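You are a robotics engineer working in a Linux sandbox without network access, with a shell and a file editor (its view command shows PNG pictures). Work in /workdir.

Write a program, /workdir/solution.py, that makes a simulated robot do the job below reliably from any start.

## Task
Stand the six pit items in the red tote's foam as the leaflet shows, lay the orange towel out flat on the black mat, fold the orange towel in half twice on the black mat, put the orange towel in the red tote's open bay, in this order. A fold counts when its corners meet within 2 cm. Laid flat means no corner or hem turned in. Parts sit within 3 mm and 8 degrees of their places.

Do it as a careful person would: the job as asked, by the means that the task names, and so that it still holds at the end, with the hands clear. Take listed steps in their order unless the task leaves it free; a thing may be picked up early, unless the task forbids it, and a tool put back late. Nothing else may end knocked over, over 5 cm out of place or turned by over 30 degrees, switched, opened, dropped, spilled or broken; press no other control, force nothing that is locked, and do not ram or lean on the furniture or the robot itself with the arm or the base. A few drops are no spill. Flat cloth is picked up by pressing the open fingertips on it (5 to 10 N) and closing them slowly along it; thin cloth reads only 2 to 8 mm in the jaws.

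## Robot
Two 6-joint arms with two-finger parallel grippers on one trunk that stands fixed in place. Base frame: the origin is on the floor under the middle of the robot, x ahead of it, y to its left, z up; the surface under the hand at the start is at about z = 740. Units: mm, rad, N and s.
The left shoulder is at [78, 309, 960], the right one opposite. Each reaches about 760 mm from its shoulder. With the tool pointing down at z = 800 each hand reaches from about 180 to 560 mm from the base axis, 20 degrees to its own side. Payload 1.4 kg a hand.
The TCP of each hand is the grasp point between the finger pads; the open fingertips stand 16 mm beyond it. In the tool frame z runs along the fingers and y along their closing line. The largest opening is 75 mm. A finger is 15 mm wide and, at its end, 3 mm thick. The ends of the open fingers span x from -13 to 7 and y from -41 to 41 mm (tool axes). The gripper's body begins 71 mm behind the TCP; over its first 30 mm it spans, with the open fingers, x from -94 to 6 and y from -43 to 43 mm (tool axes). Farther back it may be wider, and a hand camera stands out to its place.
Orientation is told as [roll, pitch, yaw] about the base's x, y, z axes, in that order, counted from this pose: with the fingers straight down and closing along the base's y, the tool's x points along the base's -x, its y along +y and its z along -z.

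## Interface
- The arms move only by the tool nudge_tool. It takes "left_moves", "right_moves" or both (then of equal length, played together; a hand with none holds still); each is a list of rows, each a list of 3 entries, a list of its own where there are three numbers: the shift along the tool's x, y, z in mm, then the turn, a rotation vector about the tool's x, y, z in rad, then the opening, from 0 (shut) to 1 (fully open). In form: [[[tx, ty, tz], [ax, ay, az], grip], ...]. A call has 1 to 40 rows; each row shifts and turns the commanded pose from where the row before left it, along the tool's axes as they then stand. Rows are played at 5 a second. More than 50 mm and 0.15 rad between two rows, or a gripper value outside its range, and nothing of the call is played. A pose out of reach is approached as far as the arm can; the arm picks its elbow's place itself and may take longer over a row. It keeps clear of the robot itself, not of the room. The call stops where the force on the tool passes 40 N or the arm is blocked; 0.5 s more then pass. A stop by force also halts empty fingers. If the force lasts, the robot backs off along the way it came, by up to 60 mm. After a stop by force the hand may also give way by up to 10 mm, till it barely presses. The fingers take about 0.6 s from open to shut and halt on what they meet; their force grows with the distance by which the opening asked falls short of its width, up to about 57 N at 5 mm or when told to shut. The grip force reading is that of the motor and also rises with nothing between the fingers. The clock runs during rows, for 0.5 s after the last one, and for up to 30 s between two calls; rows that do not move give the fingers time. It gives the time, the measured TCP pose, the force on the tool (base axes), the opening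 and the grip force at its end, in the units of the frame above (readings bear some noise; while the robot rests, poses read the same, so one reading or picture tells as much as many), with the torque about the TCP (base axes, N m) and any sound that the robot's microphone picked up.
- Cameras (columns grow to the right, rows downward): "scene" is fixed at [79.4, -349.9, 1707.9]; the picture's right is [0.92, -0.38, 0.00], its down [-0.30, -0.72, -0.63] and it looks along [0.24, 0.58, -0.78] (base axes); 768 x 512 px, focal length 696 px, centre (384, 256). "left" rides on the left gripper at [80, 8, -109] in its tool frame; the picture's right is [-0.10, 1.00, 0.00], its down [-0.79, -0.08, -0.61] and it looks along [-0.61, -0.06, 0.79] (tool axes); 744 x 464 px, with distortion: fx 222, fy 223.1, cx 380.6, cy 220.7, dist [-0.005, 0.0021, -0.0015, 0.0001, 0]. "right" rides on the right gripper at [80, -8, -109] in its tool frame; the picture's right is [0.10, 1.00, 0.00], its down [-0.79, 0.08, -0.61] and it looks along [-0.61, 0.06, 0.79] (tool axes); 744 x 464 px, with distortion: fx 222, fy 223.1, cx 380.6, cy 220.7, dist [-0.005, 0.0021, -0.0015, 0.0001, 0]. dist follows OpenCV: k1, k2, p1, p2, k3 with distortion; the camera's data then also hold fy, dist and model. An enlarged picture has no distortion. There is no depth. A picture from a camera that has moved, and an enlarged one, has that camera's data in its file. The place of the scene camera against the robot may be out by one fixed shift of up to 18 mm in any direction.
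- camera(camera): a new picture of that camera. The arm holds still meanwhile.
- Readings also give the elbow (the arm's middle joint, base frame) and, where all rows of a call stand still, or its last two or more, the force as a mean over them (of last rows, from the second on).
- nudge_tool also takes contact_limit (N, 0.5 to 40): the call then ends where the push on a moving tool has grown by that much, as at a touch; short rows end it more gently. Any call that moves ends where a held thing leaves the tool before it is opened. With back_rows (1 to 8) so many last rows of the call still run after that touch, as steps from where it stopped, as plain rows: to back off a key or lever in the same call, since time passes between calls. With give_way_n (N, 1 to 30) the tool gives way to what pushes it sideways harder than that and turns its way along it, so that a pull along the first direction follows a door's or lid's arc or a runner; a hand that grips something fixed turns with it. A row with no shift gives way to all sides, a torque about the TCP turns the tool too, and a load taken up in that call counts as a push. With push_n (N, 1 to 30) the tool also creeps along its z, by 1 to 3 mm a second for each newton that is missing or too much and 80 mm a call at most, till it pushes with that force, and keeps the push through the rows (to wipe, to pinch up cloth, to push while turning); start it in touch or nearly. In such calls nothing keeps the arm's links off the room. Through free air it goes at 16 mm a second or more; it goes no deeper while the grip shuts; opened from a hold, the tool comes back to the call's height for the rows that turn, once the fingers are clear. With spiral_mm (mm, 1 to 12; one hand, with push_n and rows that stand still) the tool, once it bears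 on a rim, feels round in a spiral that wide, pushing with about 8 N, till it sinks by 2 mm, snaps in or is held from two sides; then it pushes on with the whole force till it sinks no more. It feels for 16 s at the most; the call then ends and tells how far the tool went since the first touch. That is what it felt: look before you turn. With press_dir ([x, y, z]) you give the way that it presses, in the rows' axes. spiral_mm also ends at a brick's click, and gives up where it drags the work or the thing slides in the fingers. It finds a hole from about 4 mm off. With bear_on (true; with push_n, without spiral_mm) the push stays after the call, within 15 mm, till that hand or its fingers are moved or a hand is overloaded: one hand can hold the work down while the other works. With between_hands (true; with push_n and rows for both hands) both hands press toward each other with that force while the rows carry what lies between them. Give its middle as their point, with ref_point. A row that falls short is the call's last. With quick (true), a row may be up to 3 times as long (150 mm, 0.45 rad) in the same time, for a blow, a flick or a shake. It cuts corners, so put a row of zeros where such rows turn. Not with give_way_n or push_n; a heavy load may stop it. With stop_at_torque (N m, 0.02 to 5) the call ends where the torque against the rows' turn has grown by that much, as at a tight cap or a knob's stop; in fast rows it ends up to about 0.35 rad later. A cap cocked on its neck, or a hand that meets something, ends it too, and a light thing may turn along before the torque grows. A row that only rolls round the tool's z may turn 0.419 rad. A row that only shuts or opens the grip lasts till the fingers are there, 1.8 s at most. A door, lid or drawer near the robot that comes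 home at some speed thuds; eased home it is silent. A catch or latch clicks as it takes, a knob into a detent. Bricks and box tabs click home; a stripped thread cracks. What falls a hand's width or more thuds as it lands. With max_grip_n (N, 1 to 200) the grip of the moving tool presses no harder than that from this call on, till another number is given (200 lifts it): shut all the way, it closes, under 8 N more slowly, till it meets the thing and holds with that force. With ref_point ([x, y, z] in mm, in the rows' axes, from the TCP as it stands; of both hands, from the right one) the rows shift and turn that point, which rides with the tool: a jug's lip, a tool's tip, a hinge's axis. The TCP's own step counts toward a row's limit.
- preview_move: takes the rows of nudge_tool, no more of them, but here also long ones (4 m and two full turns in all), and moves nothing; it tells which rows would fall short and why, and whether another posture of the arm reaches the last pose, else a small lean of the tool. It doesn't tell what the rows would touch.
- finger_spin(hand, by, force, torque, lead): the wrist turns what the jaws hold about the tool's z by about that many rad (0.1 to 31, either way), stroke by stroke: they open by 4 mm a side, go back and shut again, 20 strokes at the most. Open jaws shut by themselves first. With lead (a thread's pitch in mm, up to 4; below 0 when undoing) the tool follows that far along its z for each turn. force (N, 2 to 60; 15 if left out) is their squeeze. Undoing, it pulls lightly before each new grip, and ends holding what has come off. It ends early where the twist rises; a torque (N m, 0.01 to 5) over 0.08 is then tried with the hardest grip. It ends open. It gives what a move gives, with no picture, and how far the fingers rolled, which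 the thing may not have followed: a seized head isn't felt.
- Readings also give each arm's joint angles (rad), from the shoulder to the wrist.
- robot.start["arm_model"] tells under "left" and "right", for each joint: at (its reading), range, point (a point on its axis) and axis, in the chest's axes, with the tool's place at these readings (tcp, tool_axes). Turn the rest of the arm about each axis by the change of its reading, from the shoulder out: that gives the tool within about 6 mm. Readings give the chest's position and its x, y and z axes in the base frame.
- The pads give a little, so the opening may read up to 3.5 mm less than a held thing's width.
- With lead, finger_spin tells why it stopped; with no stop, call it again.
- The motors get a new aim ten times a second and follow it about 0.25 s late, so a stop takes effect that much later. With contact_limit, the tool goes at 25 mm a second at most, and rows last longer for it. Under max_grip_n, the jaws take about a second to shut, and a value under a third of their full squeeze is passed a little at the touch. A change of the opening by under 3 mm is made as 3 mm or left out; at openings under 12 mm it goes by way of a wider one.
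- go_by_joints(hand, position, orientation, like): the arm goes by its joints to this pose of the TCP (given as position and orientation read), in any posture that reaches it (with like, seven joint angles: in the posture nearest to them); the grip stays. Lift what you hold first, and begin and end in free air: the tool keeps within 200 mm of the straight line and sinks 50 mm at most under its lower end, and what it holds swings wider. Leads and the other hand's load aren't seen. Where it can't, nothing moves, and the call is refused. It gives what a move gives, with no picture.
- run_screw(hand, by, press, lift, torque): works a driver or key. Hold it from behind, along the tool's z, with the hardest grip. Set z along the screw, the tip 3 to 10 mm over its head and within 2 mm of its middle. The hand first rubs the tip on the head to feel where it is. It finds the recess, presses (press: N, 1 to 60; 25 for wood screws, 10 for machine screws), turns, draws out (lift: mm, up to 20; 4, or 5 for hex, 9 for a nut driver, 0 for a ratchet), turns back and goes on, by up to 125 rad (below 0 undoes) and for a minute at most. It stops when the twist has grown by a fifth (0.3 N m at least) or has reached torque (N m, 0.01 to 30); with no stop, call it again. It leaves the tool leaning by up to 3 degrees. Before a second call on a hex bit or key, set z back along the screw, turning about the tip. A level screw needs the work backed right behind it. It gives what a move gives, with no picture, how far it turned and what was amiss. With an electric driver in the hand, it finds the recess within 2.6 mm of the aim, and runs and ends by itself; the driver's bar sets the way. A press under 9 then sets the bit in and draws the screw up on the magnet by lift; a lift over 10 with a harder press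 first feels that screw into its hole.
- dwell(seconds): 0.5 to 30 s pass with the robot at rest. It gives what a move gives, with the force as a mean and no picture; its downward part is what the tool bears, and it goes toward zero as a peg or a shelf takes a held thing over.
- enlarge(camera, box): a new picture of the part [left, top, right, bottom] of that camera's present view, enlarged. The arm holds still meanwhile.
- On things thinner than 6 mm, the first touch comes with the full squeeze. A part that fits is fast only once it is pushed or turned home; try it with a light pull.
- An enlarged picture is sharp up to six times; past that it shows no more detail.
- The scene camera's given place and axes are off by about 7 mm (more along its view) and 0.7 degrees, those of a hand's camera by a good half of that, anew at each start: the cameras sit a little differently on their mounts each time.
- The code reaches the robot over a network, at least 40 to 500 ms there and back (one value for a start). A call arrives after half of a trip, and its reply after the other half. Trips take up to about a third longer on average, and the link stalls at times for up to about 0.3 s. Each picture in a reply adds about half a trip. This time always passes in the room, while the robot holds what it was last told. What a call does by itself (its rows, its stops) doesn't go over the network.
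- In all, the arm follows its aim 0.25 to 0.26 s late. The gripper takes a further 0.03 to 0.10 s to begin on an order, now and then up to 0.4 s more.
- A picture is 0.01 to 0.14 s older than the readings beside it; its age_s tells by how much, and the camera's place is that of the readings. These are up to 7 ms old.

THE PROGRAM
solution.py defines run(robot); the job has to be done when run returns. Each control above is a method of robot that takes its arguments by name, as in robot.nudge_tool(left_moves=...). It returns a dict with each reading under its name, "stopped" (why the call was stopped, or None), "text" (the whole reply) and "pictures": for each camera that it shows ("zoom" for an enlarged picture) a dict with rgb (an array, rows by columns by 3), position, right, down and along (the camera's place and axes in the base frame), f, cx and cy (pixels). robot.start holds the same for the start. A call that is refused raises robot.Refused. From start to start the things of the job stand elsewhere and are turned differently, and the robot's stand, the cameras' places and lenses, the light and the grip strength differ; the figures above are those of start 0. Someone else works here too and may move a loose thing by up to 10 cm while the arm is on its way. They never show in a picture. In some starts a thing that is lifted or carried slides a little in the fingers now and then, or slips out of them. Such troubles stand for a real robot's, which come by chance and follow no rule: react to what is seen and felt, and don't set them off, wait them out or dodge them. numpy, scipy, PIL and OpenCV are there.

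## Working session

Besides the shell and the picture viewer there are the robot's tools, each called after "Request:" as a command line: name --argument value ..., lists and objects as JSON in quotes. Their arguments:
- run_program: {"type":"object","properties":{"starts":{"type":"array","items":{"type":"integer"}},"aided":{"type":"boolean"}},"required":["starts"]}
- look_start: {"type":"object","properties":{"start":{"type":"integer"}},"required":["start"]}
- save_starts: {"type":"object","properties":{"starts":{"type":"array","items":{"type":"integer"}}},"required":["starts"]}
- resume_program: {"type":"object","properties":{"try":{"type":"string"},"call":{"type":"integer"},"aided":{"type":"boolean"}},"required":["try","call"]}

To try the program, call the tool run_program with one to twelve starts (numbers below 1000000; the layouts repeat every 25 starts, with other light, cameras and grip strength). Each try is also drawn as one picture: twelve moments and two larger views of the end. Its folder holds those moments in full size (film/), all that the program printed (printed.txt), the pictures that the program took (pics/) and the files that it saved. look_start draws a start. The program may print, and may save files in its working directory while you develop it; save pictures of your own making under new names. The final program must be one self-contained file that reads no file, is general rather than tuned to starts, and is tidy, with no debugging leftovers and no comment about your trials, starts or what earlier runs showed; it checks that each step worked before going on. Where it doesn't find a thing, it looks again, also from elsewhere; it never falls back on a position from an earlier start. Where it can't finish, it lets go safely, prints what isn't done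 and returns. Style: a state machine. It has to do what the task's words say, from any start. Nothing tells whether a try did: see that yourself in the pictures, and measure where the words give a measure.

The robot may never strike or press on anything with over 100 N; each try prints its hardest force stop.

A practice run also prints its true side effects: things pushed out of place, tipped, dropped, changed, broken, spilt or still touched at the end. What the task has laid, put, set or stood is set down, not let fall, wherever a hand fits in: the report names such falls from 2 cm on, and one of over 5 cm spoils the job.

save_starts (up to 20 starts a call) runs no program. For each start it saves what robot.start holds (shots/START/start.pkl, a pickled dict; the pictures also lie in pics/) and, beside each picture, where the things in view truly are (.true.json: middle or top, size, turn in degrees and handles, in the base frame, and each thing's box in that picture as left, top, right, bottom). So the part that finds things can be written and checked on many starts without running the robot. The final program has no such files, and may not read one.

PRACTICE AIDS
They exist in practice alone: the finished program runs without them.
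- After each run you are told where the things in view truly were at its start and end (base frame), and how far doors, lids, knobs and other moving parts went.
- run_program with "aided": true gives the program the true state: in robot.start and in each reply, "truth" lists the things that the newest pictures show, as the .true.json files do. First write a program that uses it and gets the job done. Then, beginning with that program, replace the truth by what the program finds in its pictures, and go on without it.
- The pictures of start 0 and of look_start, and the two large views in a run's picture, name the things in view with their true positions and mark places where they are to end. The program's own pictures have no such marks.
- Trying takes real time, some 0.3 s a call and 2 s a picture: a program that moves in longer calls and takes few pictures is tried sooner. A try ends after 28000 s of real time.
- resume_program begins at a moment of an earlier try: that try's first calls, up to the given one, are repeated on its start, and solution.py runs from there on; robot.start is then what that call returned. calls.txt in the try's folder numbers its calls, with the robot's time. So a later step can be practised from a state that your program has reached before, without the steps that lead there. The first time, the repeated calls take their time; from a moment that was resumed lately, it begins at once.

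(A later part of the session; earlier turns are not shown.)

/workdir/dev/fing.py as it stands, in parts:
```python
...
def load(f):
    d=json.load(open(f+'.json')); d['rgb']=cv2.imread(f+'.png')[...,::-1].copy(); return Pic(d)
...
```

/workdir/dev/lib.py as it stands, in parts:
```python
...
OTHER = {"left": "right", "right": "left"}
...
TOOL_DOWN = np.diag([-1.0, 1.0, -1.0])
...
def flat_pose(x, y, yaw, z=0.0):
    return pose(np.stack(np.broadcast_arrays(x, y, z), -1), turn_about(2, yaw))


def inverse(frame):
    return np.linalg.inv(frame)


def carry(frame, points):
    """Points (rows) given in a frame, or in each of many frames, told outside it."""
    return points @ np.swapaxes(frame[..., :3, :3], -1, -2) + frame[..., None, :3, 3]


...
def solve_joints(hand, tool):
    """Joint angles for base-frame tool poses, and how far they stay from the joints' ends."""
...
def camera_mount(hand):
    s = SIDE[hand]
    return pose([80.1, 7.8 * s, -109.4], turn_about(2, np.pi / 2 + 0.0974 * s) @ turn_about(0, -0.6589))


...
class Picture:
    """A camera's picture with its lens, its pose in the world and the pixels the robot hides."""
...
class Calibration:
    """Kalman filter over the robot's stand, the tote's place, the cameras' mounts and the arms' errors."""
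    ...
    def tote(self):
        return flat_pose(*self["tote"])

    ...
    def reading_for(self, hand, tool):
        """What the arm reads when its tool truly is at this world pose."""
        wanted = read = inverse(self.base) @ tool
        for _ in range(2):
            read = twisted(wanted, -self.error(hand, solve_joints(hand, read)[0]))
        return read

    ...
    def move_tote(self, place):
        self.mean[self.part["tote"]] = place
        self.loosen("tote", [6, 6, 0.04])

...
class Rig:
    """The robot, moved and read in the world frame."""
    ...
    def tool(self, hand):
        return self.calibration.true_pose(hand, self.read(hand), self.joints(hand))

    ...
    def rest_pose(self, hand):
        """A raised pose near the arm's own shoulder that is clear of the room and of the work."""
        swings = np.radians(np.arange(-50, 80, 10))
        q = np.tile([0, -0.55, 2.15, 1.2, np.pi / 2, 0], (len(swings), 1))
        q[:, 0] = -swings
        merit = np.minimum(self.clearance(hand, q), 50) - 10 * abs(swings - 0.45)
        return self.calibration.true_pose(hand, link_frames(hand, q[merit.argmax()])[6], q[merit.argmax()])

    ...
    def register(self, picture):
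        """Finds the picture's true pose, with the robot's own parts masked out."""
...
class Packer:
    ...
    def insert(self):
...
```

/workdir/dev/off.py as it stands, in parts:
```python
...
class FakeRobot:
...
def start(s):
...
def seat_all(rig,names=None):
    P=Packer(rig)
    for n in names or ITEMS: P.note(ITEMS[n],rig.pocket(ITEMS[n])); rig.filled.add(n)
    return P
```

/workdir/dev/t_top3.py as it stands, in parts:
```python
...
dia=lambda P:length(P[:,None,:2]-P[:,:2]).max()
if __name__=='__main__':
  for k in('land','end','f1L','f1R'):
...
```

View /workdir/runs/092_start236/film.png

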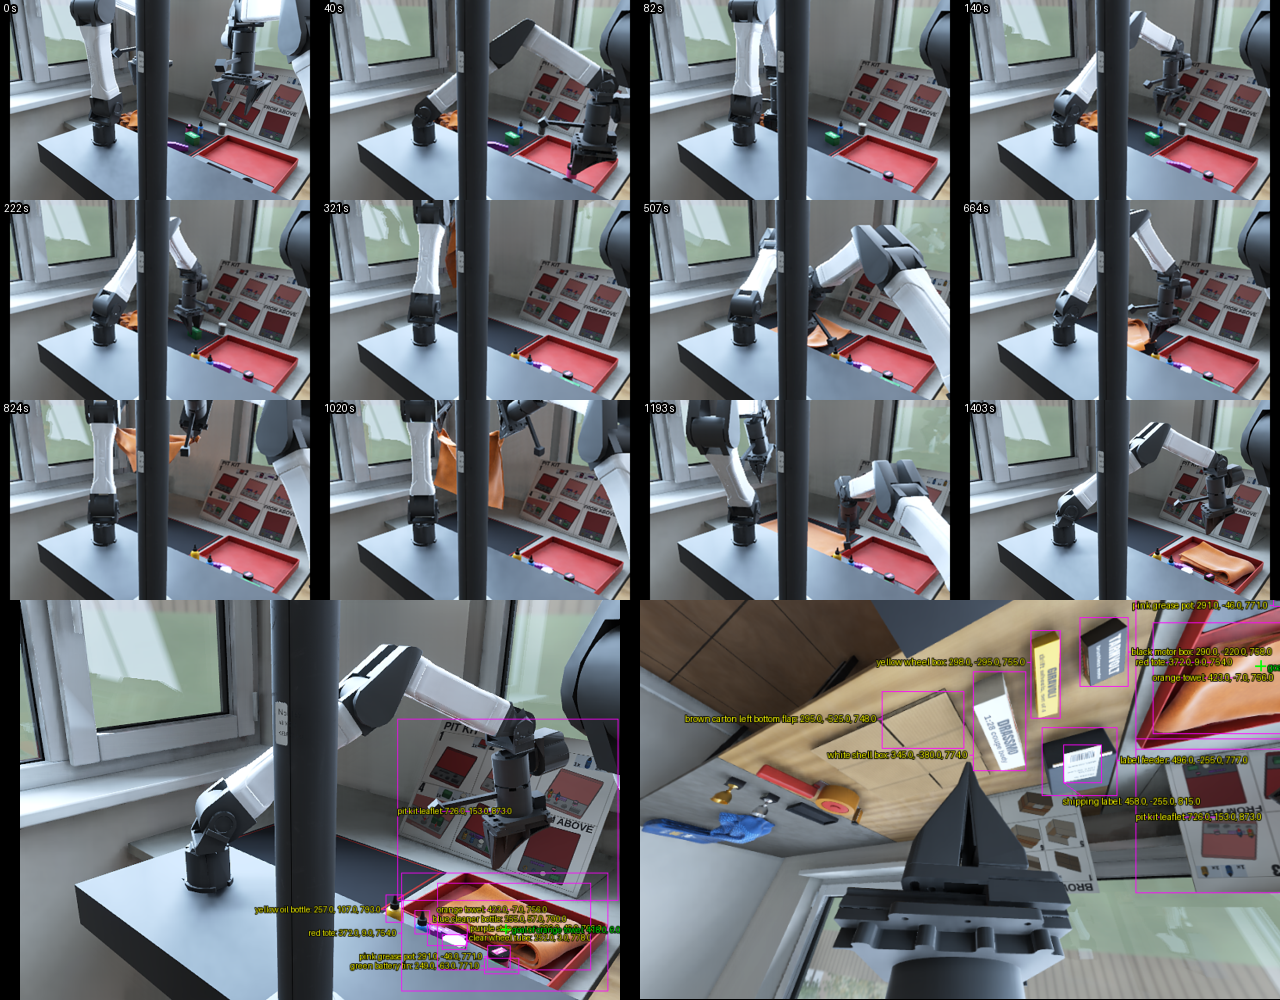

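```bash
cd /workdir/runs; cat > /workdir/dev/mont.py <<'EOF'
import sys,cv2,numpy as np,glob
run=sys.argv[1]; ims=[]
for n in sys.argv[3:]:
    f=glob.glob(f'/workdir/runs/{run}/pics/{int(n):03d}_*.png')[0]; im=cv2.resize(cv2.imread(f),(640,400)); cv2.putText(im,f.split('/')[-1],(5,20),0,.6,(0,255,0),2); ims.append(im)
while len(ims)%3: ims.append(ims[0]*0)
cv2.imwrite(sys.argv[2],np.vstack([np.hstack(ims[i:i+3]) for i in range(0,len(ims),3)]))
EOF
python3 /workdir/dev/mont.py 092_start236 /tmp/a.png 784 785 799 804 811 813 820 823 835 842 845 850; ls 092_start234/pics | grep png | tail -32 | tr '\n' ' '; cat 092_start236/pics/823_zoom.json | head -c 600
```

```text
732_left.png 733_right.png 735_left.png 736_right.png 738_left.png 739_right.png 751_left.png 752_zoom.png 754_left.png 755_zoom.png 757_left.png 759_left.png 768_left.png 769_zoom.png 772_right.png 773_zoom.png 776_left.png 778_left.png 783_left.png 785_left.png 787_left.png 794_left.png 795_zoom.png 797_left.png 798_zoom.png 802_right.png 804_right.png 813_right.png 818_right.png 819_zoom.png 822_left.png 823_zoom.png {"position": [323.7, 391.9, 976.5], "right": [-0.2865, 0.9581, -0.005], "down": [0.8868, 0.2671, 0.3771], "along": [0.3626, 0.1035, -0.9262], "f": 508.5, "cx": 203.1, "cy": 347.8, "age_s": 0.051}
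```

View /tmp/a.png

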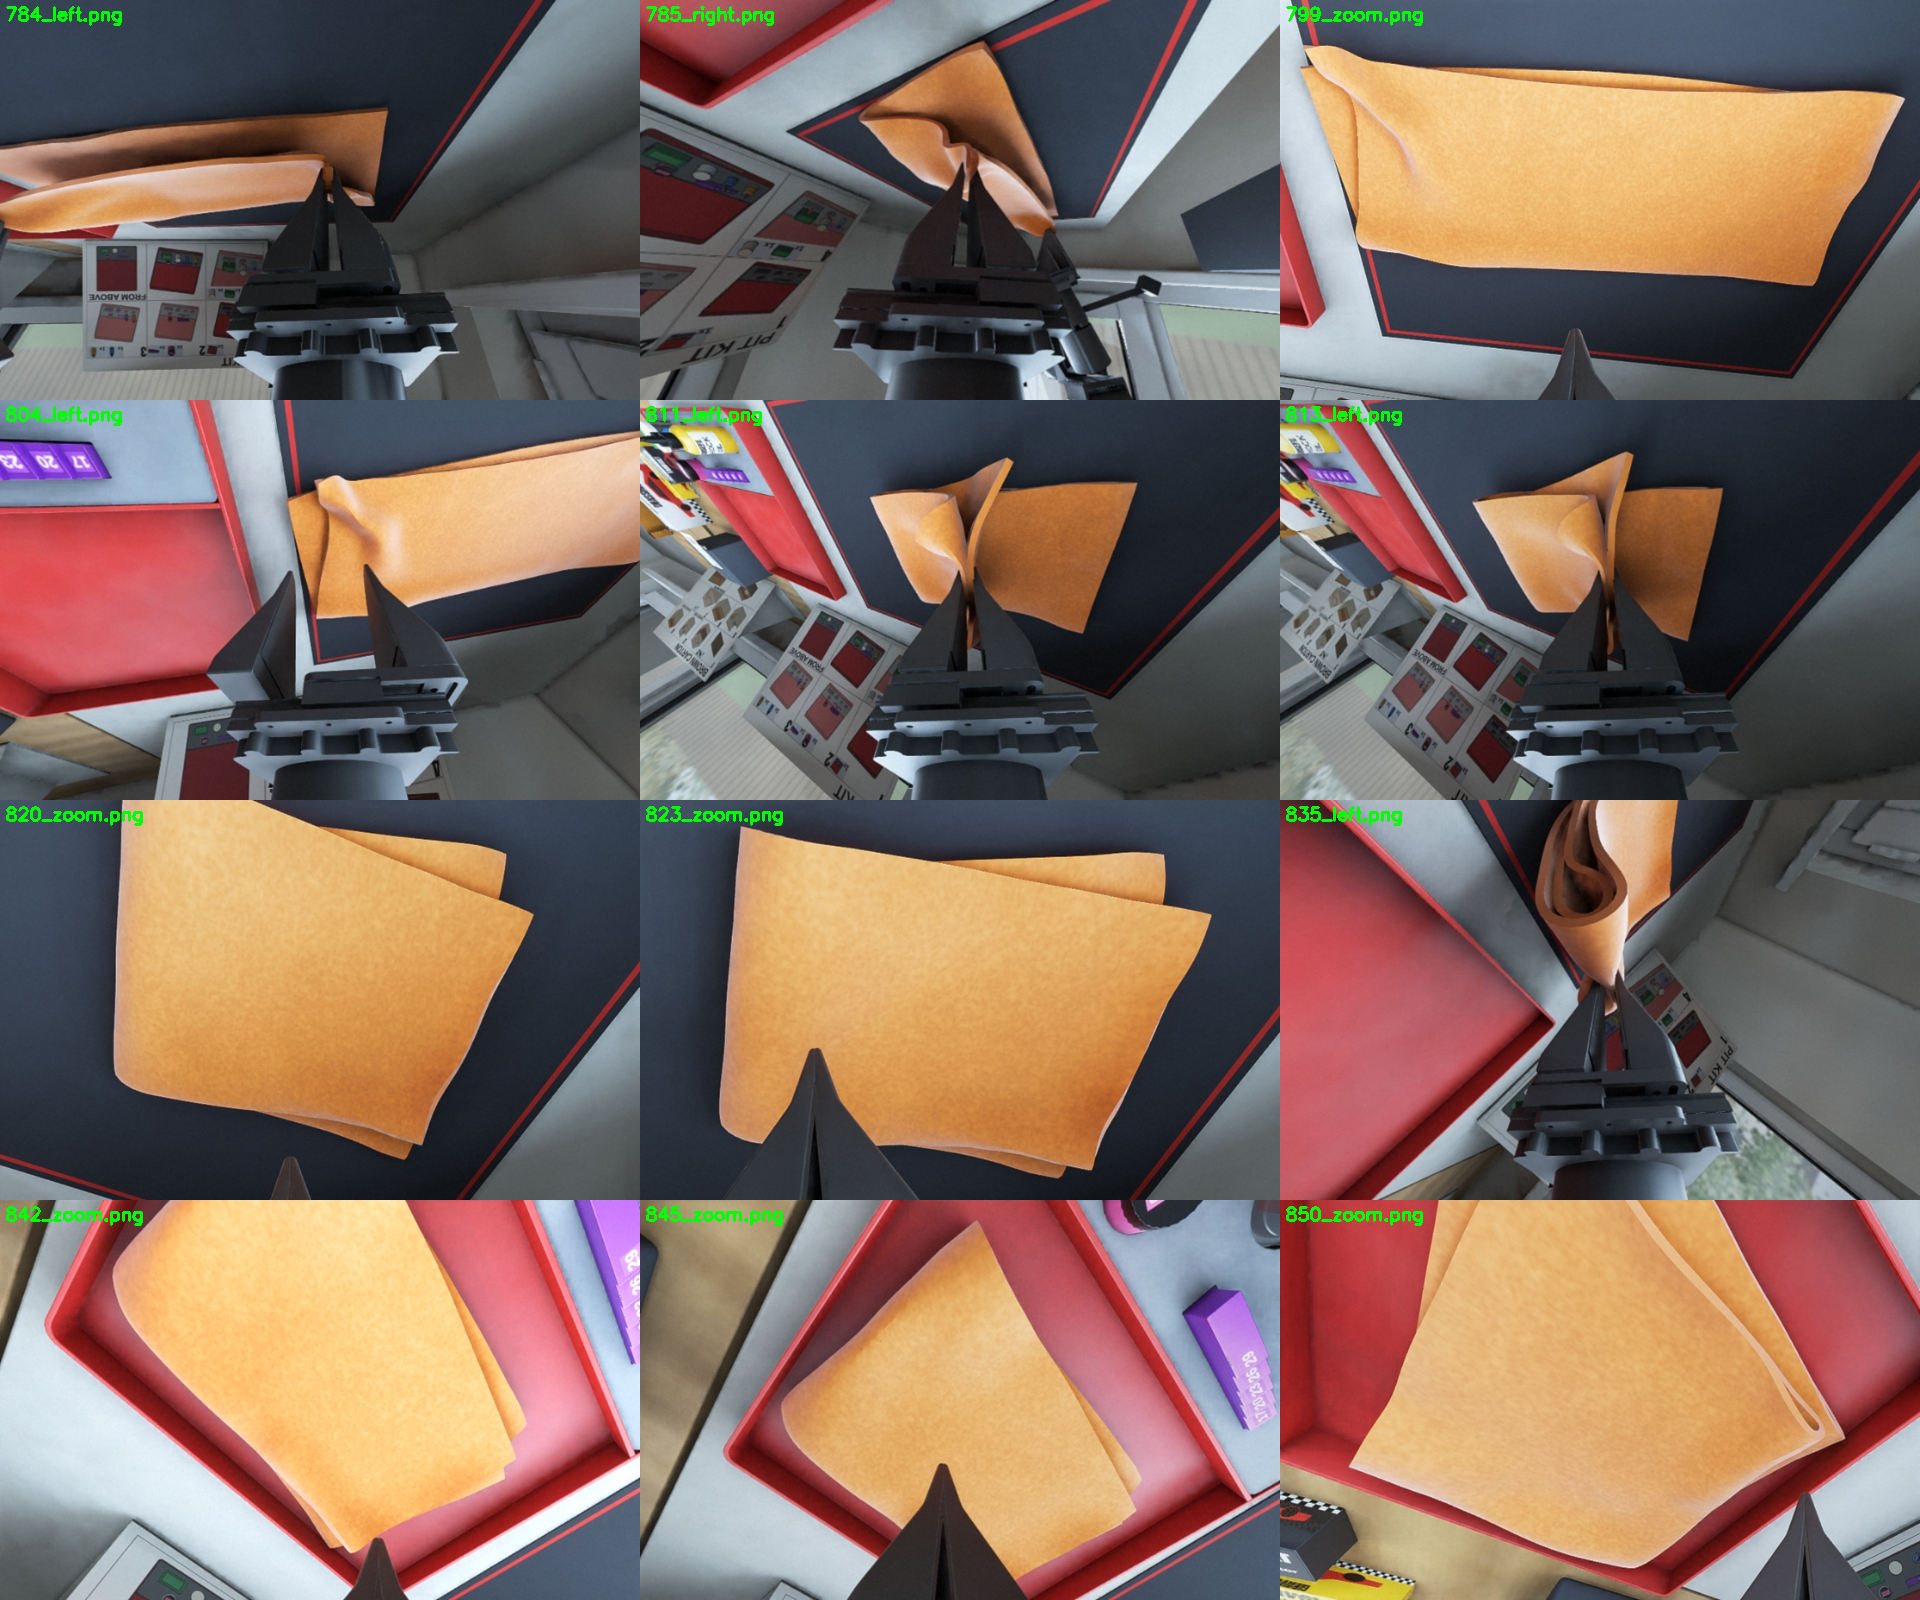

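```bash
cd /workdir/runs; python3 /workdir/dev/mont.py 092_start234 /tmp/a.png 738 739 752 759 769 778 787 795 798 813 819 823; cat /workdir/dev/off.py | head -70; sed -n 1,75p /workdir/src/20_picture.py
```

```text
import pickle,json,glob,time,sys
from lib import *
from mont import mont
np.set_printoptions(suppress=True,linewidth=200)
def wt(T,name):
    m=T['black mat']; W=inverse(flat_pose(m['top'][0],m['top'][1],np.radians(m['yaw']+90),742.)); t=T[name]
    if 'own_corners' in t: return carry(W,np.array(t['own_corners']))
    c=carry(W,np.array([t['centre']]))[0]; return flat_pose(c[0],c[1],np.radians(t['yaw']-m['yaw']-90),t['foot_top_z'][0]-742)
class FakeRobot:
    Refused=ValueError
    def __init__(s,d): s.start=d
def start(s):
    import os
    fn=f'/tmp/st{s}.pkl'
    d=pickle.load(open(f'/workdir/shots/{s}/start.pkl','rb')); T={}
    for f in glob.glob(f'/workdir/shots/{s}/pics/*.true.json'):
        for t in json.load(open(f))['things']: T[t['name']]=t
    rig=Rig(FakeRobot(d)); pics=[Picture(d['pictures'][c],c) for c in('scene','left','right')]
    if os.path.exists(fn):
        rig.calibration,X=pickle.load(open(fn,'rb'))
        for p,x in zip(pics,X): p.frame,p.hidden,p.locked=x
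        return rig,pics,T
    rig.calibrate(pics)
    pickle.dump((rig.calibration,[(p.frame,p.hidden,p.locked) for p in pics]),open(fn,'wb'))
    return rig,pics,T
def loadpic(f):
    d=pickle.load(open(f,'rb'))
    p=Picture(dict(rgb=cv2.imdecode(d['rgb'],1),f=d['focal'][0],fy=d['focal'][1],cx=d['centre'][0]+.5,cy=d['centre'][1]+.5,dist=d['dist'],right=[1,0,0],down=[0,1,0],along=[0,0,1],position=[0,0,0]),d['camera'])
    p.frame=d['frame']; p.hidden=cv2.imdecode(d['hidden'],0); p.locked=d['locked']; p.d=d; p.orange=towel_pixels(p); p.covered=cv2.imdecode(d['covered'],0) if 'covered' in d else cv2.dilate(p.hidden,np.ones((9,9)))
    add_bleached(p); return p
def bgr(p): return np.ascontiguousarray(p.rgb[...,::-1].astype(np.uint8))
def rig_at(f):
    """offline rig at a saved picture: run/call"""
    run,n=f.split('/'); p=loadpic(glob.glob(f'/workdir/runs/{run}/p{int(n):03d}*.pkl')[0]); d=p.d; r={}
    for h in HANDS:
        T=inverse(d['base'])@d['tools'][h]; q=solve_joints(h,T)[0]
        r[h+'_position']=T[:3,3]; r[h+'_orientation']=Rotation.from_matrix(T[:3,:3]@TOOL_DOWN).as_euler('xyz'); r[h+'_gripper_width']=d['widths'][h]; r[h+'_joint angles']=np.insert(q,2,0)
    rig=Rig(FakeRobot(r)); rig.calibration=Calibration((0,0,0)); rig.calibration.first_stand=d['base']; rig.calibration.move_tote([*d['tote'][:2,3],heading(d['tote'][:,0])])
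    return rig,p
def seat_all(rig,names=None):
    P=Packer(rig)
    for n in names or ITEMS: P.note(ITEMS[n],rig.pocket(ITEMS[n])); rig.filled.add(n)
    return P
# ---------------------------------------------------------------- pictures and edge fitting

class Picture:
    """A camera's picture with its lens, its pose in the world and the pixels the robot hides."""

    def __init__(self, data, camera):
        self.camera = camera
        self.rgb = np.asarray(data["rgb"], np.float32)
        self.size = np.array(self.rgb.shape[1::-1])
        self.focal = np.array([data["f"], data.get("fy", data["f"])])
        self.centre = np.array([data["cx"], data["cy"]]) - 0.5
        self.dist = np.asarray(data.get("dist", np.zeros(5)))
        axes = np.column_stack([data["right"], data["down"], data["along"]])
        self.stated = pose(data["position"], from_rotvec(to_rotvec(axes)))
        self.frame = self.stated
        self.hidden = np.zeros(self.rgb.shape[:2], np.uint8)
        self.covered = self.orange = None
        self.locked, self.merit = False, 0.0
        r, g, b = cv2.split(self.rgb)
        self.grey = (r + g + b) / 3
        self.red = r - np.maximum(g, b) - 1.5 * np.maximum(g - b - 0.1 * g, 0)
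        self.is_red = np.float32(self.red > 18 + 0.15 * self.grey)

    @property
    def eye(self):
        return self.frame[:3, 3]

    def depth(self, points):
        return (points - self.eye) @ self.frame[:3, 2]

    def distort(self, xy):
        x, y = xy[..., 0], xy[..., 1]
        k1, k2, p1, p2 = self.dist[:4]
        r2 = np.minimum(x * x + y * y, 6)
        k = 1 + r2 * (k1 + r2 * k2)
        return np.stack([x * k + 2 * p1 * x * y + p2 * (r2 + 2 * x * x),
                         y * k + p1 * (r2 + 2 * y * y) + 2 * p2 * x * y], -1)

    def project(self, points, frame=None):
        frame = self.frame if frame is None else frame
        local = (points - frame[:3, 3]) @ frame[:3, :3]
        depth = np.maximum(local[..., 2], length(local[..., :2]) / 8 + 1e-6)
        return self.distort(local[..., :2] / depth[..., None]) * self.focal + self.centre

    def rays(self, pixels):
        xy = (pixels - self.centre) / self.focal
        return unit(at_height(2 * xy - self.distort(xy), 1.0)) @ self.frame[:3, :3].T

    def on_plane(self, pixels, z):
        rays = self.rays(pixels)
        return self.eye + rays * ((z - self.eye[2]) / np.minimum(rays[..., 2:], -1e-3))

    def sample(self, image, pixels):
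        flat = pixels.reshape(-1, 2).astype(np.float32)
        rows = np.resize(flat, (len(flat) // 1024 + 1, 1024, 2))
        values = cv2.remap(image, rows, None, cv2.INTER_LINEAR, borderMode=cv2.BORDER_REPLICATE)
        return values.reshape((-1,) + image.shape[2:])[:len(flat)].reshape(pixels.shape[:-1] + image.shape[2:])

    def within(self, pixels, border=3):
        return ((pixels > border) & (pixels < self.size - 1 - border)).all(-1)

    def shows(self, pixels):
        return self.within(pixels) & (self.sample(self.hidden, pixels) == 0)

    def hide_hull(self, points, margin):
        hull = cv2.convexHull(np.int32(self.project(points)))
        width = 2 * margin * self.focal[0] / max(np.median(self.depth(points)), 50)
        cv2.fillConvexPoly(self.hidden, hull, 255)
        cv2.polylines(self.hidden, [hull], True, 255, max(1, int(width)))

    def hide_balls(self, points, radii):
        for pixel, depth, radius in zip(self.project(points), self.depth(points), radii):
            if depth > 2 * radius:
                slant = np.hypot(1, length((pixel - self.centre) / self.focal))
                cv2.circle(self.hidden, np.int32(pixel).tolist(), int(radius * slant * self.focal[0] / depth), 255, -1)
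```

View /tmp/a.png

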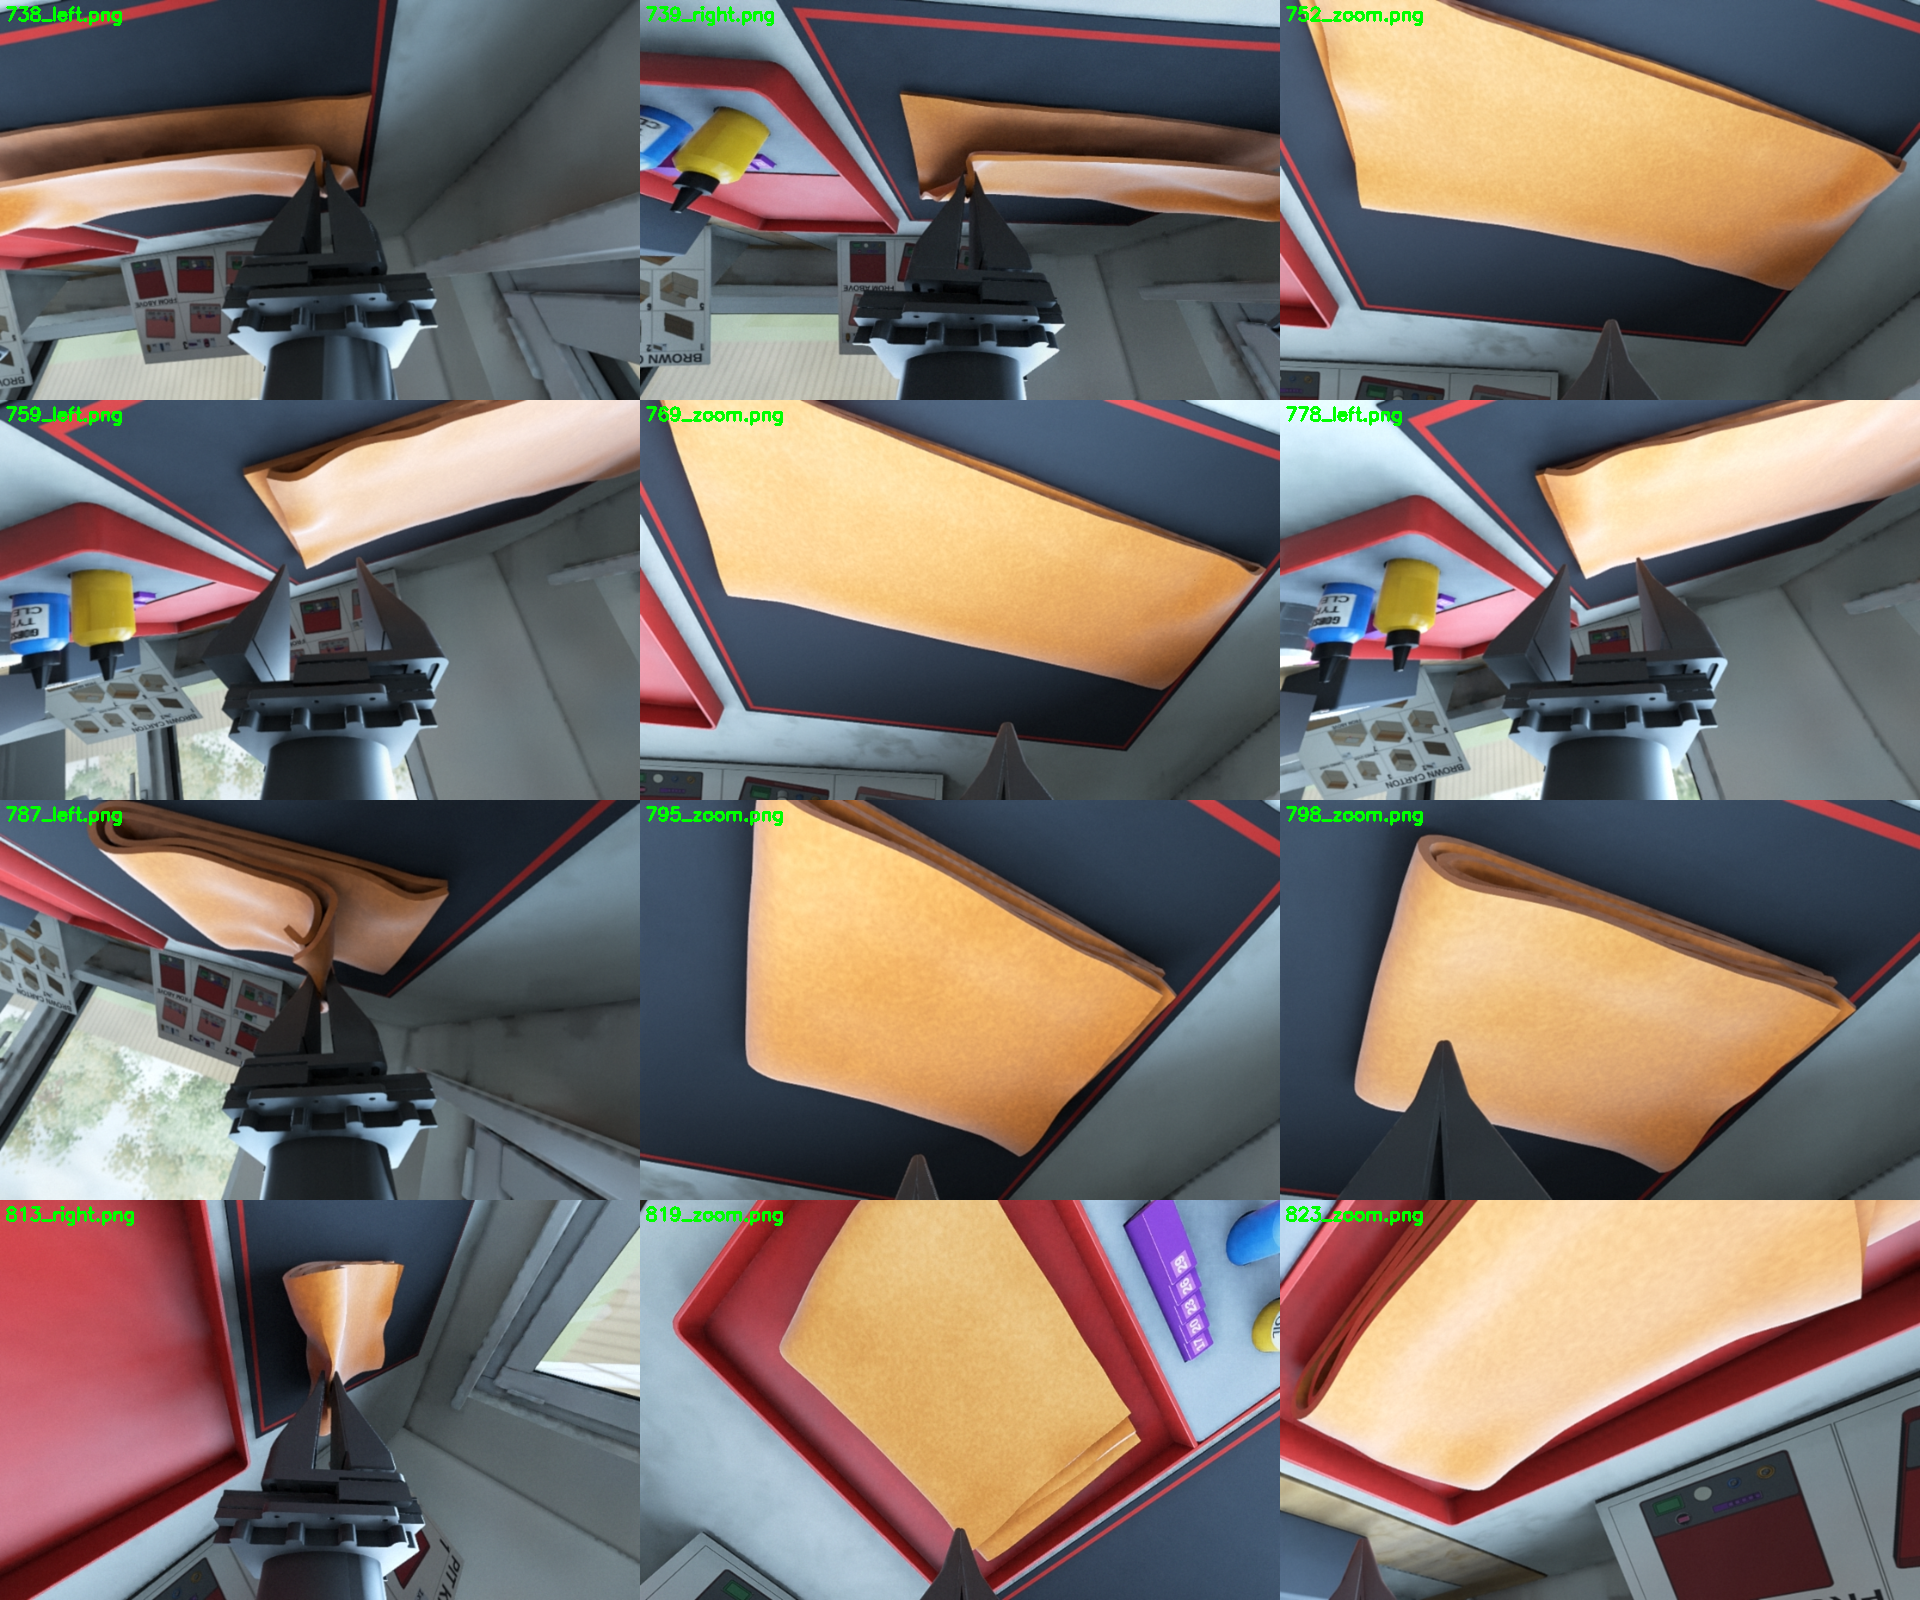

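```bash
cd /workdir; grep -n "^class Calibration" src/25_station.py; sed -n '/^class Calibration/,$p' src/25_station.py; tail -28 runs/092_start234/calls.txt | tr '\n' ';'
```

```text
141:class Calibration:
class Calibration:
    """Kalman filter over the robot's stand, the tote's place, the cameras' mounts and the arms' errors."""

    JOINT_AXES = (2, 1, 1, 1, 0, 2)
    LINK_MASSES = (0, 1.5, 1.0, 0.5, 0.4, 0.7)
    PLAY = np.r_[[0.002] * 3, [0.004] * 3, [0.5] * 3]

    def __init__(self, mat, gaze=UP):
        links = [np.r_[np.where(np.arange(3) == axis, 0.025, 0.004), [1.2] * 3] for axis in self.JOINT_AXES]
        doubts = {"stand": [0.002, 0.002, 0.06, 25, 25, 3], "tote": [6, 6, 0.02], "scene": [0.009] * 3 + [12] * 3}
        for hand in HANDS:
            doubts[hand, "links"] = np.r_[np.concatenate(links), [0.004] * 6, [0.004] * 6]
            doubts[hand, "play"] = self.PLAY
            doubts[hand, "mount"] = [0.005] * 3 + [3.0] * 3
        ends = np.cumsum([len(doubt) for doubt in doubts.values()])
        self.part = {name: slice(end - len(doubt), end) for (name, doubt), end in zip(doubts.items(), ends)}
        self.cov = np.diag(np.concatenate(list(doubts.values())) ** 2)
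        self.mean = np.zeros(len(self.cov))
        self.mean[self.part["tote"]] = [*TOTE_BESIDE_MAT, 0]
        self.first_stand = inverse(flat_pose(*mat, MAT_HEIGHT))
        self.last_seen = {hand: np.zeros(6) for hand in HANDS}
        self.gaze = gaze
        self.settled = False

    def __getitem__(self, name):
        return self.mean[self.part[name]]

    @property
    def base(self):
        """The base frame's pose in the world."""
        return twisted(np.eye(4), self["stand"]) @ self.first_stand

    @property
    def tote(self):
        return flat_pose(*self["tote"])

    def mount(self, hand):
        return twisted(camera_mount(hand), self[hand, "mount"])

    def error_slopes(self, hand, q):
        """How the link errors (offsets, sag, backlash) and the passing play twist the tool, in base axes."""
        frames = link_frames(hand, q)
        places = np.array([frame[:3, 3] for frame in frames])
        middles = (places[:-1] + places[1:]) / 2
        links, joints, loads = [], [], []
        for i, (frame, axis) in enumerate(zip(frames, self.JOINT_AXES)):
            turn = frame[:3, :3]
            links.append(np.block([[turn, np.zeros((3, 3))], [np.cross(turn.T, places[6] - places[i]).T, turn]]))
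            joints.append(links[-1][:, axis])
            loads.append(np.cross(self.LINK_MASSES[i:] @ (middles[i:] - places[i]), UP) @ turn[:, axis] / 100)
        joints, loads = np.array(joints).T, np.array(loads)
        return (np.hstack(links + [joints * loads, joints * np.tanh(loads / 0.15)]),
                np.hstack([joints, np.eye(6)[:, 3:]]))

    def play_left(self, hand, q):
        return np.exp(-length(q - self.last_seen[hand]) / 1.5 - 0.03)

    def error(self, hand, q):
        links, play = self.error_slopes(hand, q)
        return links @ self[hand, "links"] + play @ self[hand, "play"] * self.play_left(hand, q) / np.exp(-0.03)

    def true_pose(self, hand, read, q):
        return self.base @ twisted(read, self.error(hand, q))

    def reading_for(self, hand, tool):
        """What the arm reads when its tool truly is at this world pose."""
        wanted = read = inverse(self.base) @ tool
        for _ in range(2):
            read = twisted(wanted, -self.error(hand, solve_joints(hand, read)[0]))
        return read

    def slope(self, name):
        return np.eye(len(self.mean))[self.part[name]]

    def absorb(self, slope, fit):
        prior = slope @ self.cov @ slope.T
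        gain = np.linalg.solve(prior, slope @ self.cov).T
        self.mean += gain @ fit.change
        self.cov -= gain @ (prior - fit.cov) @ gain.T
        self.cov = (self.cov + self.cov.T) / 2

    def loosen(self, name, doubt):
        self.cov[self.part[name], self.part[name]] += np.diag(np.square(doubt))

    def move_tote(self, place):
        self.mean[self.part["tote"]] = place
        self.loosen("tote", [6, 6, 0.04])

    def see_fingers(self, picture, opening):
        slope = self.slope((picture.camera, "mount"))
        mount = self.mount(picture.camera)
        fit = fit_edges(lambda d: finger_edges(picture, mount, opening, d), slope @ self.cov @ slope.T)
        if fit.share > 0.7:
            self.absorb(slope, fit)
        return fit.share > 0.7

    def camera_frame(self, picture, read, q):
        """The camera's world pose, and the slope of its twist against the filter's state."""
        def lever(turn, origin):
            return np.block([[turn, np.zeros((3, 3))], [np.cross(turn.T, frame[:3, 3] - origin).T, turn]])

        name, base = picture.camera, self.base
        if name == "scene":
            frame = base @ twisted(picture.stated, self["scene"])
            slope = lever(base[:3, :3], frame[:3, 3]) @ self.slope("scene")
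        else:
            tool = self.true_pose(name, read, q)
            frame = tool @ self.mount(name)
            links, play = self.error_slopes(name, q)
            slope = (lever(base[:3, :3], tool[:3, 3])
                     @ (links @ self.slope((name, "links")) + play @ self.slope((name, "play")))
                     + lever(tool[:3, :3], frame[:3, 3]) @ self.slope((name, "mount")))
        return frame, slope + lever(np.eye(3), self["stand"][3:]) @ self.slope("stand")

    def see_station(self, picture, read=None, q=None, filled=()):
        """Matches the mat and the tote in the picture, learns from it and sets the picture's pose."""
        if picture.camera != "scene":
            kept, part = self.play_left(picture.camera, q), self.part[picture.camera, "play"]
            self.mean[part] *= kept
            self.cov[part] *= kept
            self.cov[:, part] *= kept
            self.loosen((picture.camera, "play"), self.PLAY * np.sqrt(1 - kept ** 2))
            self.last_seen[picture.camera] = q
        else:
            self.loosen("scene", np.repeat([0.002, 1.5], 3) * (1 + 8 * length(picture.stated[:3, 2] - self.gaze)))
            self.gaze = picture.stated[:3, 2]
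        picture.frame, slope = self.camera_frame(picture, read, q)
        slope = np.vstack([slope, self.slope("tote")])
        model = station_model(filled)

        def match(tote, doubt):
            cov = slope @ self.cov @ slope.T + np.diag(np.r_[np.zeros(6), doubt] ** 2)
            return fit_edges(lambda d: station_edges(picture, tote, model, d), cov)

        fit = match(self["tote"], np.zeros(3))
        if self.settled and fit.share < 0.7:
            for guess, doubt in (self["tote"].copy(), [40, 40, 0.15]), (tote_guess(picture, self["tote"]), [12, 12, 0.06]):
                moved = guess + match(guess, doubt).change[6:]
                second = match(moved, [6, 6, 0.04])
                if second.share > 0.75 and second.matched > max(45, fit.matched + 30):
                    self.move_tote(moved)
                    fit = second
                    break
        surprise = fit.change @ np.linalg.solve(slope @ self.cov @ slope.T, fit.change)
        picture.locked = fit.matched >= np.clip(3 * surprise, 25, 60) and fit.share > 0.45
        picture.merit = fit.matched * fit.share
        if picture.locked:
            self.absorb(slope, fit)
            picture.frame = twisted(picture.frame, fit.change)
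        return fit


def find_mat(pictures):
    """The mat's rough pose in the base frame, from the best match of the station in any of the pictures."""
    best, most = None, 50
    for picture in pictures:
        for guess in station_guesses(picture):
            calibration = Calibration(guess)
            picture.frame = calibration.base @ picture.stated
            doubt = np.r_[[0.025 if picture.camera == "scene" else 0.05] * 3, [12] * 3, 8, 8, 0.02]
            model = station_model(())
            fit = fit_edges(lambda d: station_edges(picture, calibration["tote"], model, d), np.diag(doubt ** 2))
            merit = fit.matched * fit.share * (2 if picture.camera == "scene" else 1)
            if merit > most:
                best, most = guess, merit
    return best
736 1192.8 s enlarge;737 1194.8 s nudge_tool;738 1194.8 s camera;739 1195.2 s enlarge;740 1200.7 s nudge_tool;741 1204.2 s nudge_tool;742 1204.2 s camera;743 1206.7 s nudge_tool;744 1206.8 s camera;745 1208.0 s nudge_tool;746 1209.0 s nudge_tool;747 1210.9 s nudge_tool;748 1212.1 s nudge_tool;749 1214.5 s nudge_tool;750 1217.5 s nudge_tool;751 1219.0 s nudge_tool;752 1223.3 s nudge_tool;753 1223.3 s camera;754 1228.1 s nudge_tool;755 1230.3 s nudge_tool;756 1231.7 s nudge_tool;757 1234.9 s nudge_tool;758 1234.9 s camera;759 1235.4 s enlarge;760 1237.7 s nudge_tool;761 1242.8 s nudge_tool;762 1242.9 s camera;763 1243.3 s enlarge;
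```

```bash
cd /workdir/dev; cat ../runs/092_start236/pics/822_left.json; cat > rp.py <<'EOF'
"""replay of a tidy run's pictures"""
from off import *
import re,os
def raw(f):
    d=json.load(open(f[:-4]+'.json')); d['rgb']=cv2.imread(f)[...,::-1]; return d
def setread(rig,h,T,w):
    q=solve_joints(h,T)[0]; r=rig.readings
    r[h+'_position']=T[:3,3]; r[h+'_orientation']=Rotation.from_matrix(T[:3,:3]@TOOL_DOWN).as_euler('xyz'); r[h+'_gripper_width']=w; r[h+'_joint angles']=np.insert(q,2,0)
def replay(run,mat,tote,first,last=9999,seated=None,width=0):
    fs=sorted(glob.glob(f'/workdir/runs/{run}/pics/*.png'),key=lambda f:int(os.path.basename(f).split('_')[0]))
    if first<0: first=int(os.path.basename(fs[first]).split('_')[0])
    d=pickle.load(open('/workdir/shots/0/start.pkl','rb')); rig=Rig(FakeRobot(d))
    rig.calibration=C=Calibration((mat[0],mat[1],np.radians(mat[2]+90))); C.settled=True
    t=carry(C.base,np.array([[tote[0],tote[1],742.]]))[0]; C.move_tote([t[0],t[1],np.radians(tote[2]-mat[2])]); 
    if seated!=[]: seat_all(rig,seated)
    out={}; cam=None
    for f in fs:
        n,c=os.path.basename(f)[:-4].split('_'); n=int(n)
        if c!='zoom': cam=c
        if not first<=n<=last or cam=='scene': continue
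        p=Picture(raw(f),cam)
        setread(rig,cam,p.stated@inverse(camera_mount(cam)),width)
        setread(rig,OTHER[cam],C.reading_for(OTHER[cam],rig.rest_pose(OTHER[cam])),0)
        out[n]=rig.register(p); p.tool=rig.tool(cam); p.zoom=c=='zoom'
    return rig,out
RUNS={225:((385,410,-90),(382,22,-90)),226:((435,160,-90),(424,-235,-91)),227:((435,160,-90),(425,-231,-90)),228:((435,160,-90),(420,-225,-92)),229:((385,410,-90),(375,15,-92)),230:((435,160,-90),(425,-240,-93)),231:((562,18,-135),(308,-267,-135)),232:((435,160,-90),(426,-223,-90)),233:((435,160,-90),(424,-230,-90)),234:((562,18,-135),(308,-265,-135)),235:((385,410,-90),(380,21,-90)),236:((385,410,-90),(372,9,-93))}
ENDS={225:[[394,127,752],[407,135,760],[397,119,768],[396,129,747]],226:[[407,-141,747],[404,-143,766],[406,-139,761],[411,-137,751]],227:[[398,-134,747],[399,-139,766],[403,-127,757],[397,-131,752]],228:[[416,-128,747],[413,-138,765],[422,-128,759],[417,-127,753]],229:[[382,117,753],[385,115,759],[380,113,765],[376,117,747]],230:[[409,-157,747],[410,-157,768],[414,-151,758],[412,-154,752]],231:[[344,-181,748],[341,-186,765],[350,-184,763],[348,-180,753]],232:[[412,-126,751],[407,-125,756],[405,-134,766],[410,-130,747]],233:[[401,-144,767],[409,-136,747],[412,-132,753],[405,-130,760]],234:[[359,-167,753],[352,-180,768],[342,-187,767],[359,-169,747]],235:[[378,120,770],[379,123,747],[382,126,752],[375,121,761]],236:[[362,85,752],[389,108,751],[386,100,747],[376,93,764]]}
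def tail(s):
    fn=f'/tmp/tail{s}.pkl'
    if not os.path.exists(fn):
        rig,P=replay(glob.glob(f'/workdir/runs/09?_start{s}')[0].split('/')[-1],*RUNS[s],-32); rig.robot=None; rig.readings.pop('pictures',None); pickle.dump((rig,P),open(fn,'wb'))
    rig,P=pickle.load(open(fn,'rb')); m=RUNS[s][0]
    return rig,P,carry(inverse(flat_pose(m[0],m[1],np.radians(m[2]+90),742.)),np.array(ENDS[s],float))
if __name__=='__main__':
    for s in map(int,sys.argv[1:]):
        rig,P,E=tail(s); print(s,' '.join(f'{n}{p.camera[0]}{"z"*p.zoom}{"" if p.locked else "!"}' for n,p in P.items())); print(E.round(0).tolist())
EOF
(python3 rp.py 236 225 226 227 228 229 & python3 rp.py 234 230 231 232 233 235; wait)
```

```text
{"position": [323.7, 392.0, 976.4], "right": [-0.2865, 0.9581, -0.005], "down": [0.8867, 0.2671, 0.3773], "along": [0.3628, 0.1036, -0.9261], "f": 222.0, "cx": 380.6, "cy": 220.7, "fy": 223.1, "dist": [-0.005, 0.0021, -0.0015, 0.0001, 0], "model": "radial", "age_s": 0.046}Traceback (most recent call last):
  File "/workdir/dev/rp.py", line 2, in <module>
    from off import *
  File "/workdir/dev/off.py", line 3, in <module>
    from mont import mont
  File "/workdir/dev/mont.py", line 4, in <module>
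    f=glob.glob(f'/workdir/runs/{run}/pics/{int(n):03d}_*.png')[0]; im=cv2.resize(cv2.imread(f),(640,400)); cv2.putText(im,f.split('/')[-1],(5,20),0,.6,(0,255,0),2); ims.append(im)
      ~~~~~~~~~~~~~~~~~~~~~~~~~~~~~~~~~~~~~~~~~~~~~~~~~~~~~~~~~^^^
IndexError: list index out of range
Traceback (most recent call last):
  File "/workdir/dev/rp.py", line 2, in <module>
    from off import *
  File "/workdir/dev/off.py", line 3, in <module>
    from mont import mont
  File "/workdir/dev/mont.py", line 4, in <module>
    f=glob.glob(f'/workdir/runs/{run}/pics/{int(n):03d}_*.png')[0]; im=cv2.resize(cv2.imread(f),(640,400)); cv2.putText(im,f.split('/')[-1],(5,20),0,.6,(0,255,0),2); ims.append(im)
      ~~~~~~~~~~~~~~~~~~~~~~~~~~~~~~~~~~~~~~~~~~~~~~~~~~~~~~~~~^^^
IndexError: list index out of range
```

```bash
cd /workdir/dev; mv mont.py mp.py; cat > mont.py <<'EOF'
import cv2,numpy as np
def mont(ims,out='/tmp/a.png',cols=3,size=(640,400)):
    ims=[cv2.resize(np.uint8(i),size) for i in ims]
    while len(ims)%cols: ims.append(ims[0]*0)
    cv2.imwrite(out,np.vstack([np.hstack(ims[i:i+cols]) for i in range(0,len(ims),cols)]))
EOF
(python3 rp.py 236 225 226 227 228 229 & python3 rp.py 234 230 231 232 233 235; wait) 2>&1 | cut -c1-260
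```

```text
234 732l 733r 735l 736r 738l 739r 751l 752lz 754l 755lz 757l 759l 768l 769lz 772r 773rz 776l 778l 783l 785l 787l 794l 795lz 797l 798lz! 802r 804r 813r 818r 819rz 822l 823lz
[[-13.0, -274.0, 11.0], [-8.0, -288.0, 26.0], [-11.0, -301.0, 25.0], [-11.0, -276.0, 5.0]]
230 578l 579r 581l 582r 584l 585r 587l 588r 590l 591r 603l 604lz 606l 607lz 609l 611l 617l 619l 621l 626l 627lz 629l 630lz! 633r 635r! 644r 650r 651rz 653r 654rz 656r 657rz
[[-26.0, -317.0, 5.0], [-25.0, -317.0, 26.0], [-21.0, -311.0, 16.0], [-23.0, -314.0, 10.0]]
231 633l! 634r 636l 637r 639l 640r 643l 644r 646l 647r 649l 650r 663l 664lz 667r 668rz 671l 673l 679l 681l 683l 690l 691lz 693l 694lz! 697r 699r! 707r 712r 713rz 716l 717lz
[[-13.0, -295.0, 6.0], [-12.0, -301.0, 23.0], [-7.0, -293.0, 21.0], [-11.0, -291.0, 11.0]]
232 425r 432l 434l 436l 447l 448r 450l 451r 453l 454r 457l 458r 471l 472lz 474l 475lz 477l 479l 486l 488l 490l 497l 498lz 500l 501lz! 504r 506r! 514r 519r 520rz 522r 523rz
[[-23.0, -286.0, 9.0], [-28.0, -285.0, 14.0], [-30.0, -294.0, 24.0], [-25.0, -290.0, 5.0]]
233 387r 393l 395l 397l 407l 408r 410l 411r 413l 414r 416l 417r 430l 431lz 433l 434lz 436l 438l 443l 446l 448l 455l 456lz! 458l 459lz! 462r 464r! 474r 479r 480rz 482r 483rz
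[[-34.0, -304.0, 25.0], [-26.0, -296.0, 5.0], [-23.0, -292.0, 11.0], [-30.0, -290.0, 18.0]]
235 556l 558l 567l! 568r 570l 571r 573l 574r 576r 577l 579r 580l 593l 594lz 596l 597lz 599l 601l 607l 609l 611l 619l 620lz 622l 623lz 625l 627l! 637l 642l 643lz 647r 648rz
[[-7.0, -290.0, 28.0], [-6.0, -287.0, 5.0], [-3.0, -284.0, 10.0], [-10.0, -289.0, 19.0]]
236 769l! 770r 772l 773r 775l 776r 778l 779r 781l 782r 784l 785r 798l 799lz 801l 804l 809l 811l 813l 819l 820lz 822l 823lz! 825l 827l 835l 841r 842rz 844r 845rz 849l 850lz
[[-23.0, -325.0, 10.0], [4.0, -302.0, 9.0], [1.0, -310.0, 5.0], [-9.0, -317.0, 22.0]]
225 363l 365l 375l! 376r 378l 379r 381l 382r 384l 385r 387r 388l 391r 392l 403l 404lz 406l 408l 415l 417l 419l 425l 426lz 428l 429lz 432l 434l 441l 446l 447lz 449l 450lz
[[9.0, -283.0, 10.0], [22.0, -275.0, 18.0], [12.0, -291.0, 26.0], [11.0, -281.0, 5.0]]
226 769l 771l 780l 781r 783l 784r 786l 787r 789l 790r 792l 793r 804l 805lz 807l 808lz 811l 813l 818l 820l 822l 829l 830lz 832l 833lz! 836r 838r! 846r 852r 853rz 855r 856rz
[[-28.0, -301.0, 5.0], [-31.0, -303.0, 24.0], [-29.0, -299.0, 19.0], [-24.0, -297.0, 9.0]]
227 511l 513l 523l 524r 526l 527r 529l 530r 532l 533r 535l 536r 549l 550lz 552l 553lz 555l 558l 563l 565l 567l 574l 575lz 577l 578lz! 581r 583r! 593r 598r 599rz 601r 602rz
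[[-37.0, -294.0, 5.0], [-36.0, -299.0, 24.0], [-32.0, -287.0, 15.0], [-38.0, -291.0, 10.0]]
228 439r 444l 446l 448l 457l 458r 460l 461r 463l 464r 466l 467r 479l 480lz 482l 483lz 485l 487l 492l 494l 496l 504l 505lz 507l 508lz! 511r 513r! 521r 526r 527rz 530r 531rz
[[-19.0, -288.0, 5.0], [-22.0, -298.0, 23.0], [-13.0, -288.0, 17.0], [-18.0, -287.0, 11.0]]
229 490l! 491r 493l 494r 496l 497r 499l 500r 502l 503r 516l 517lz 519l 520lz 523l 525l 531l 533l 535l 541l 542lz 544l 545lz 547l 548lz 551l 553l! 562l 567l 568lz 570l 571lz
[[-3.0, -293.0, 11.0], [0.0, -295.0, 17.0], [-5.0, -297.0, 23.0], [-9.0, -293.0, 5.0]]
```

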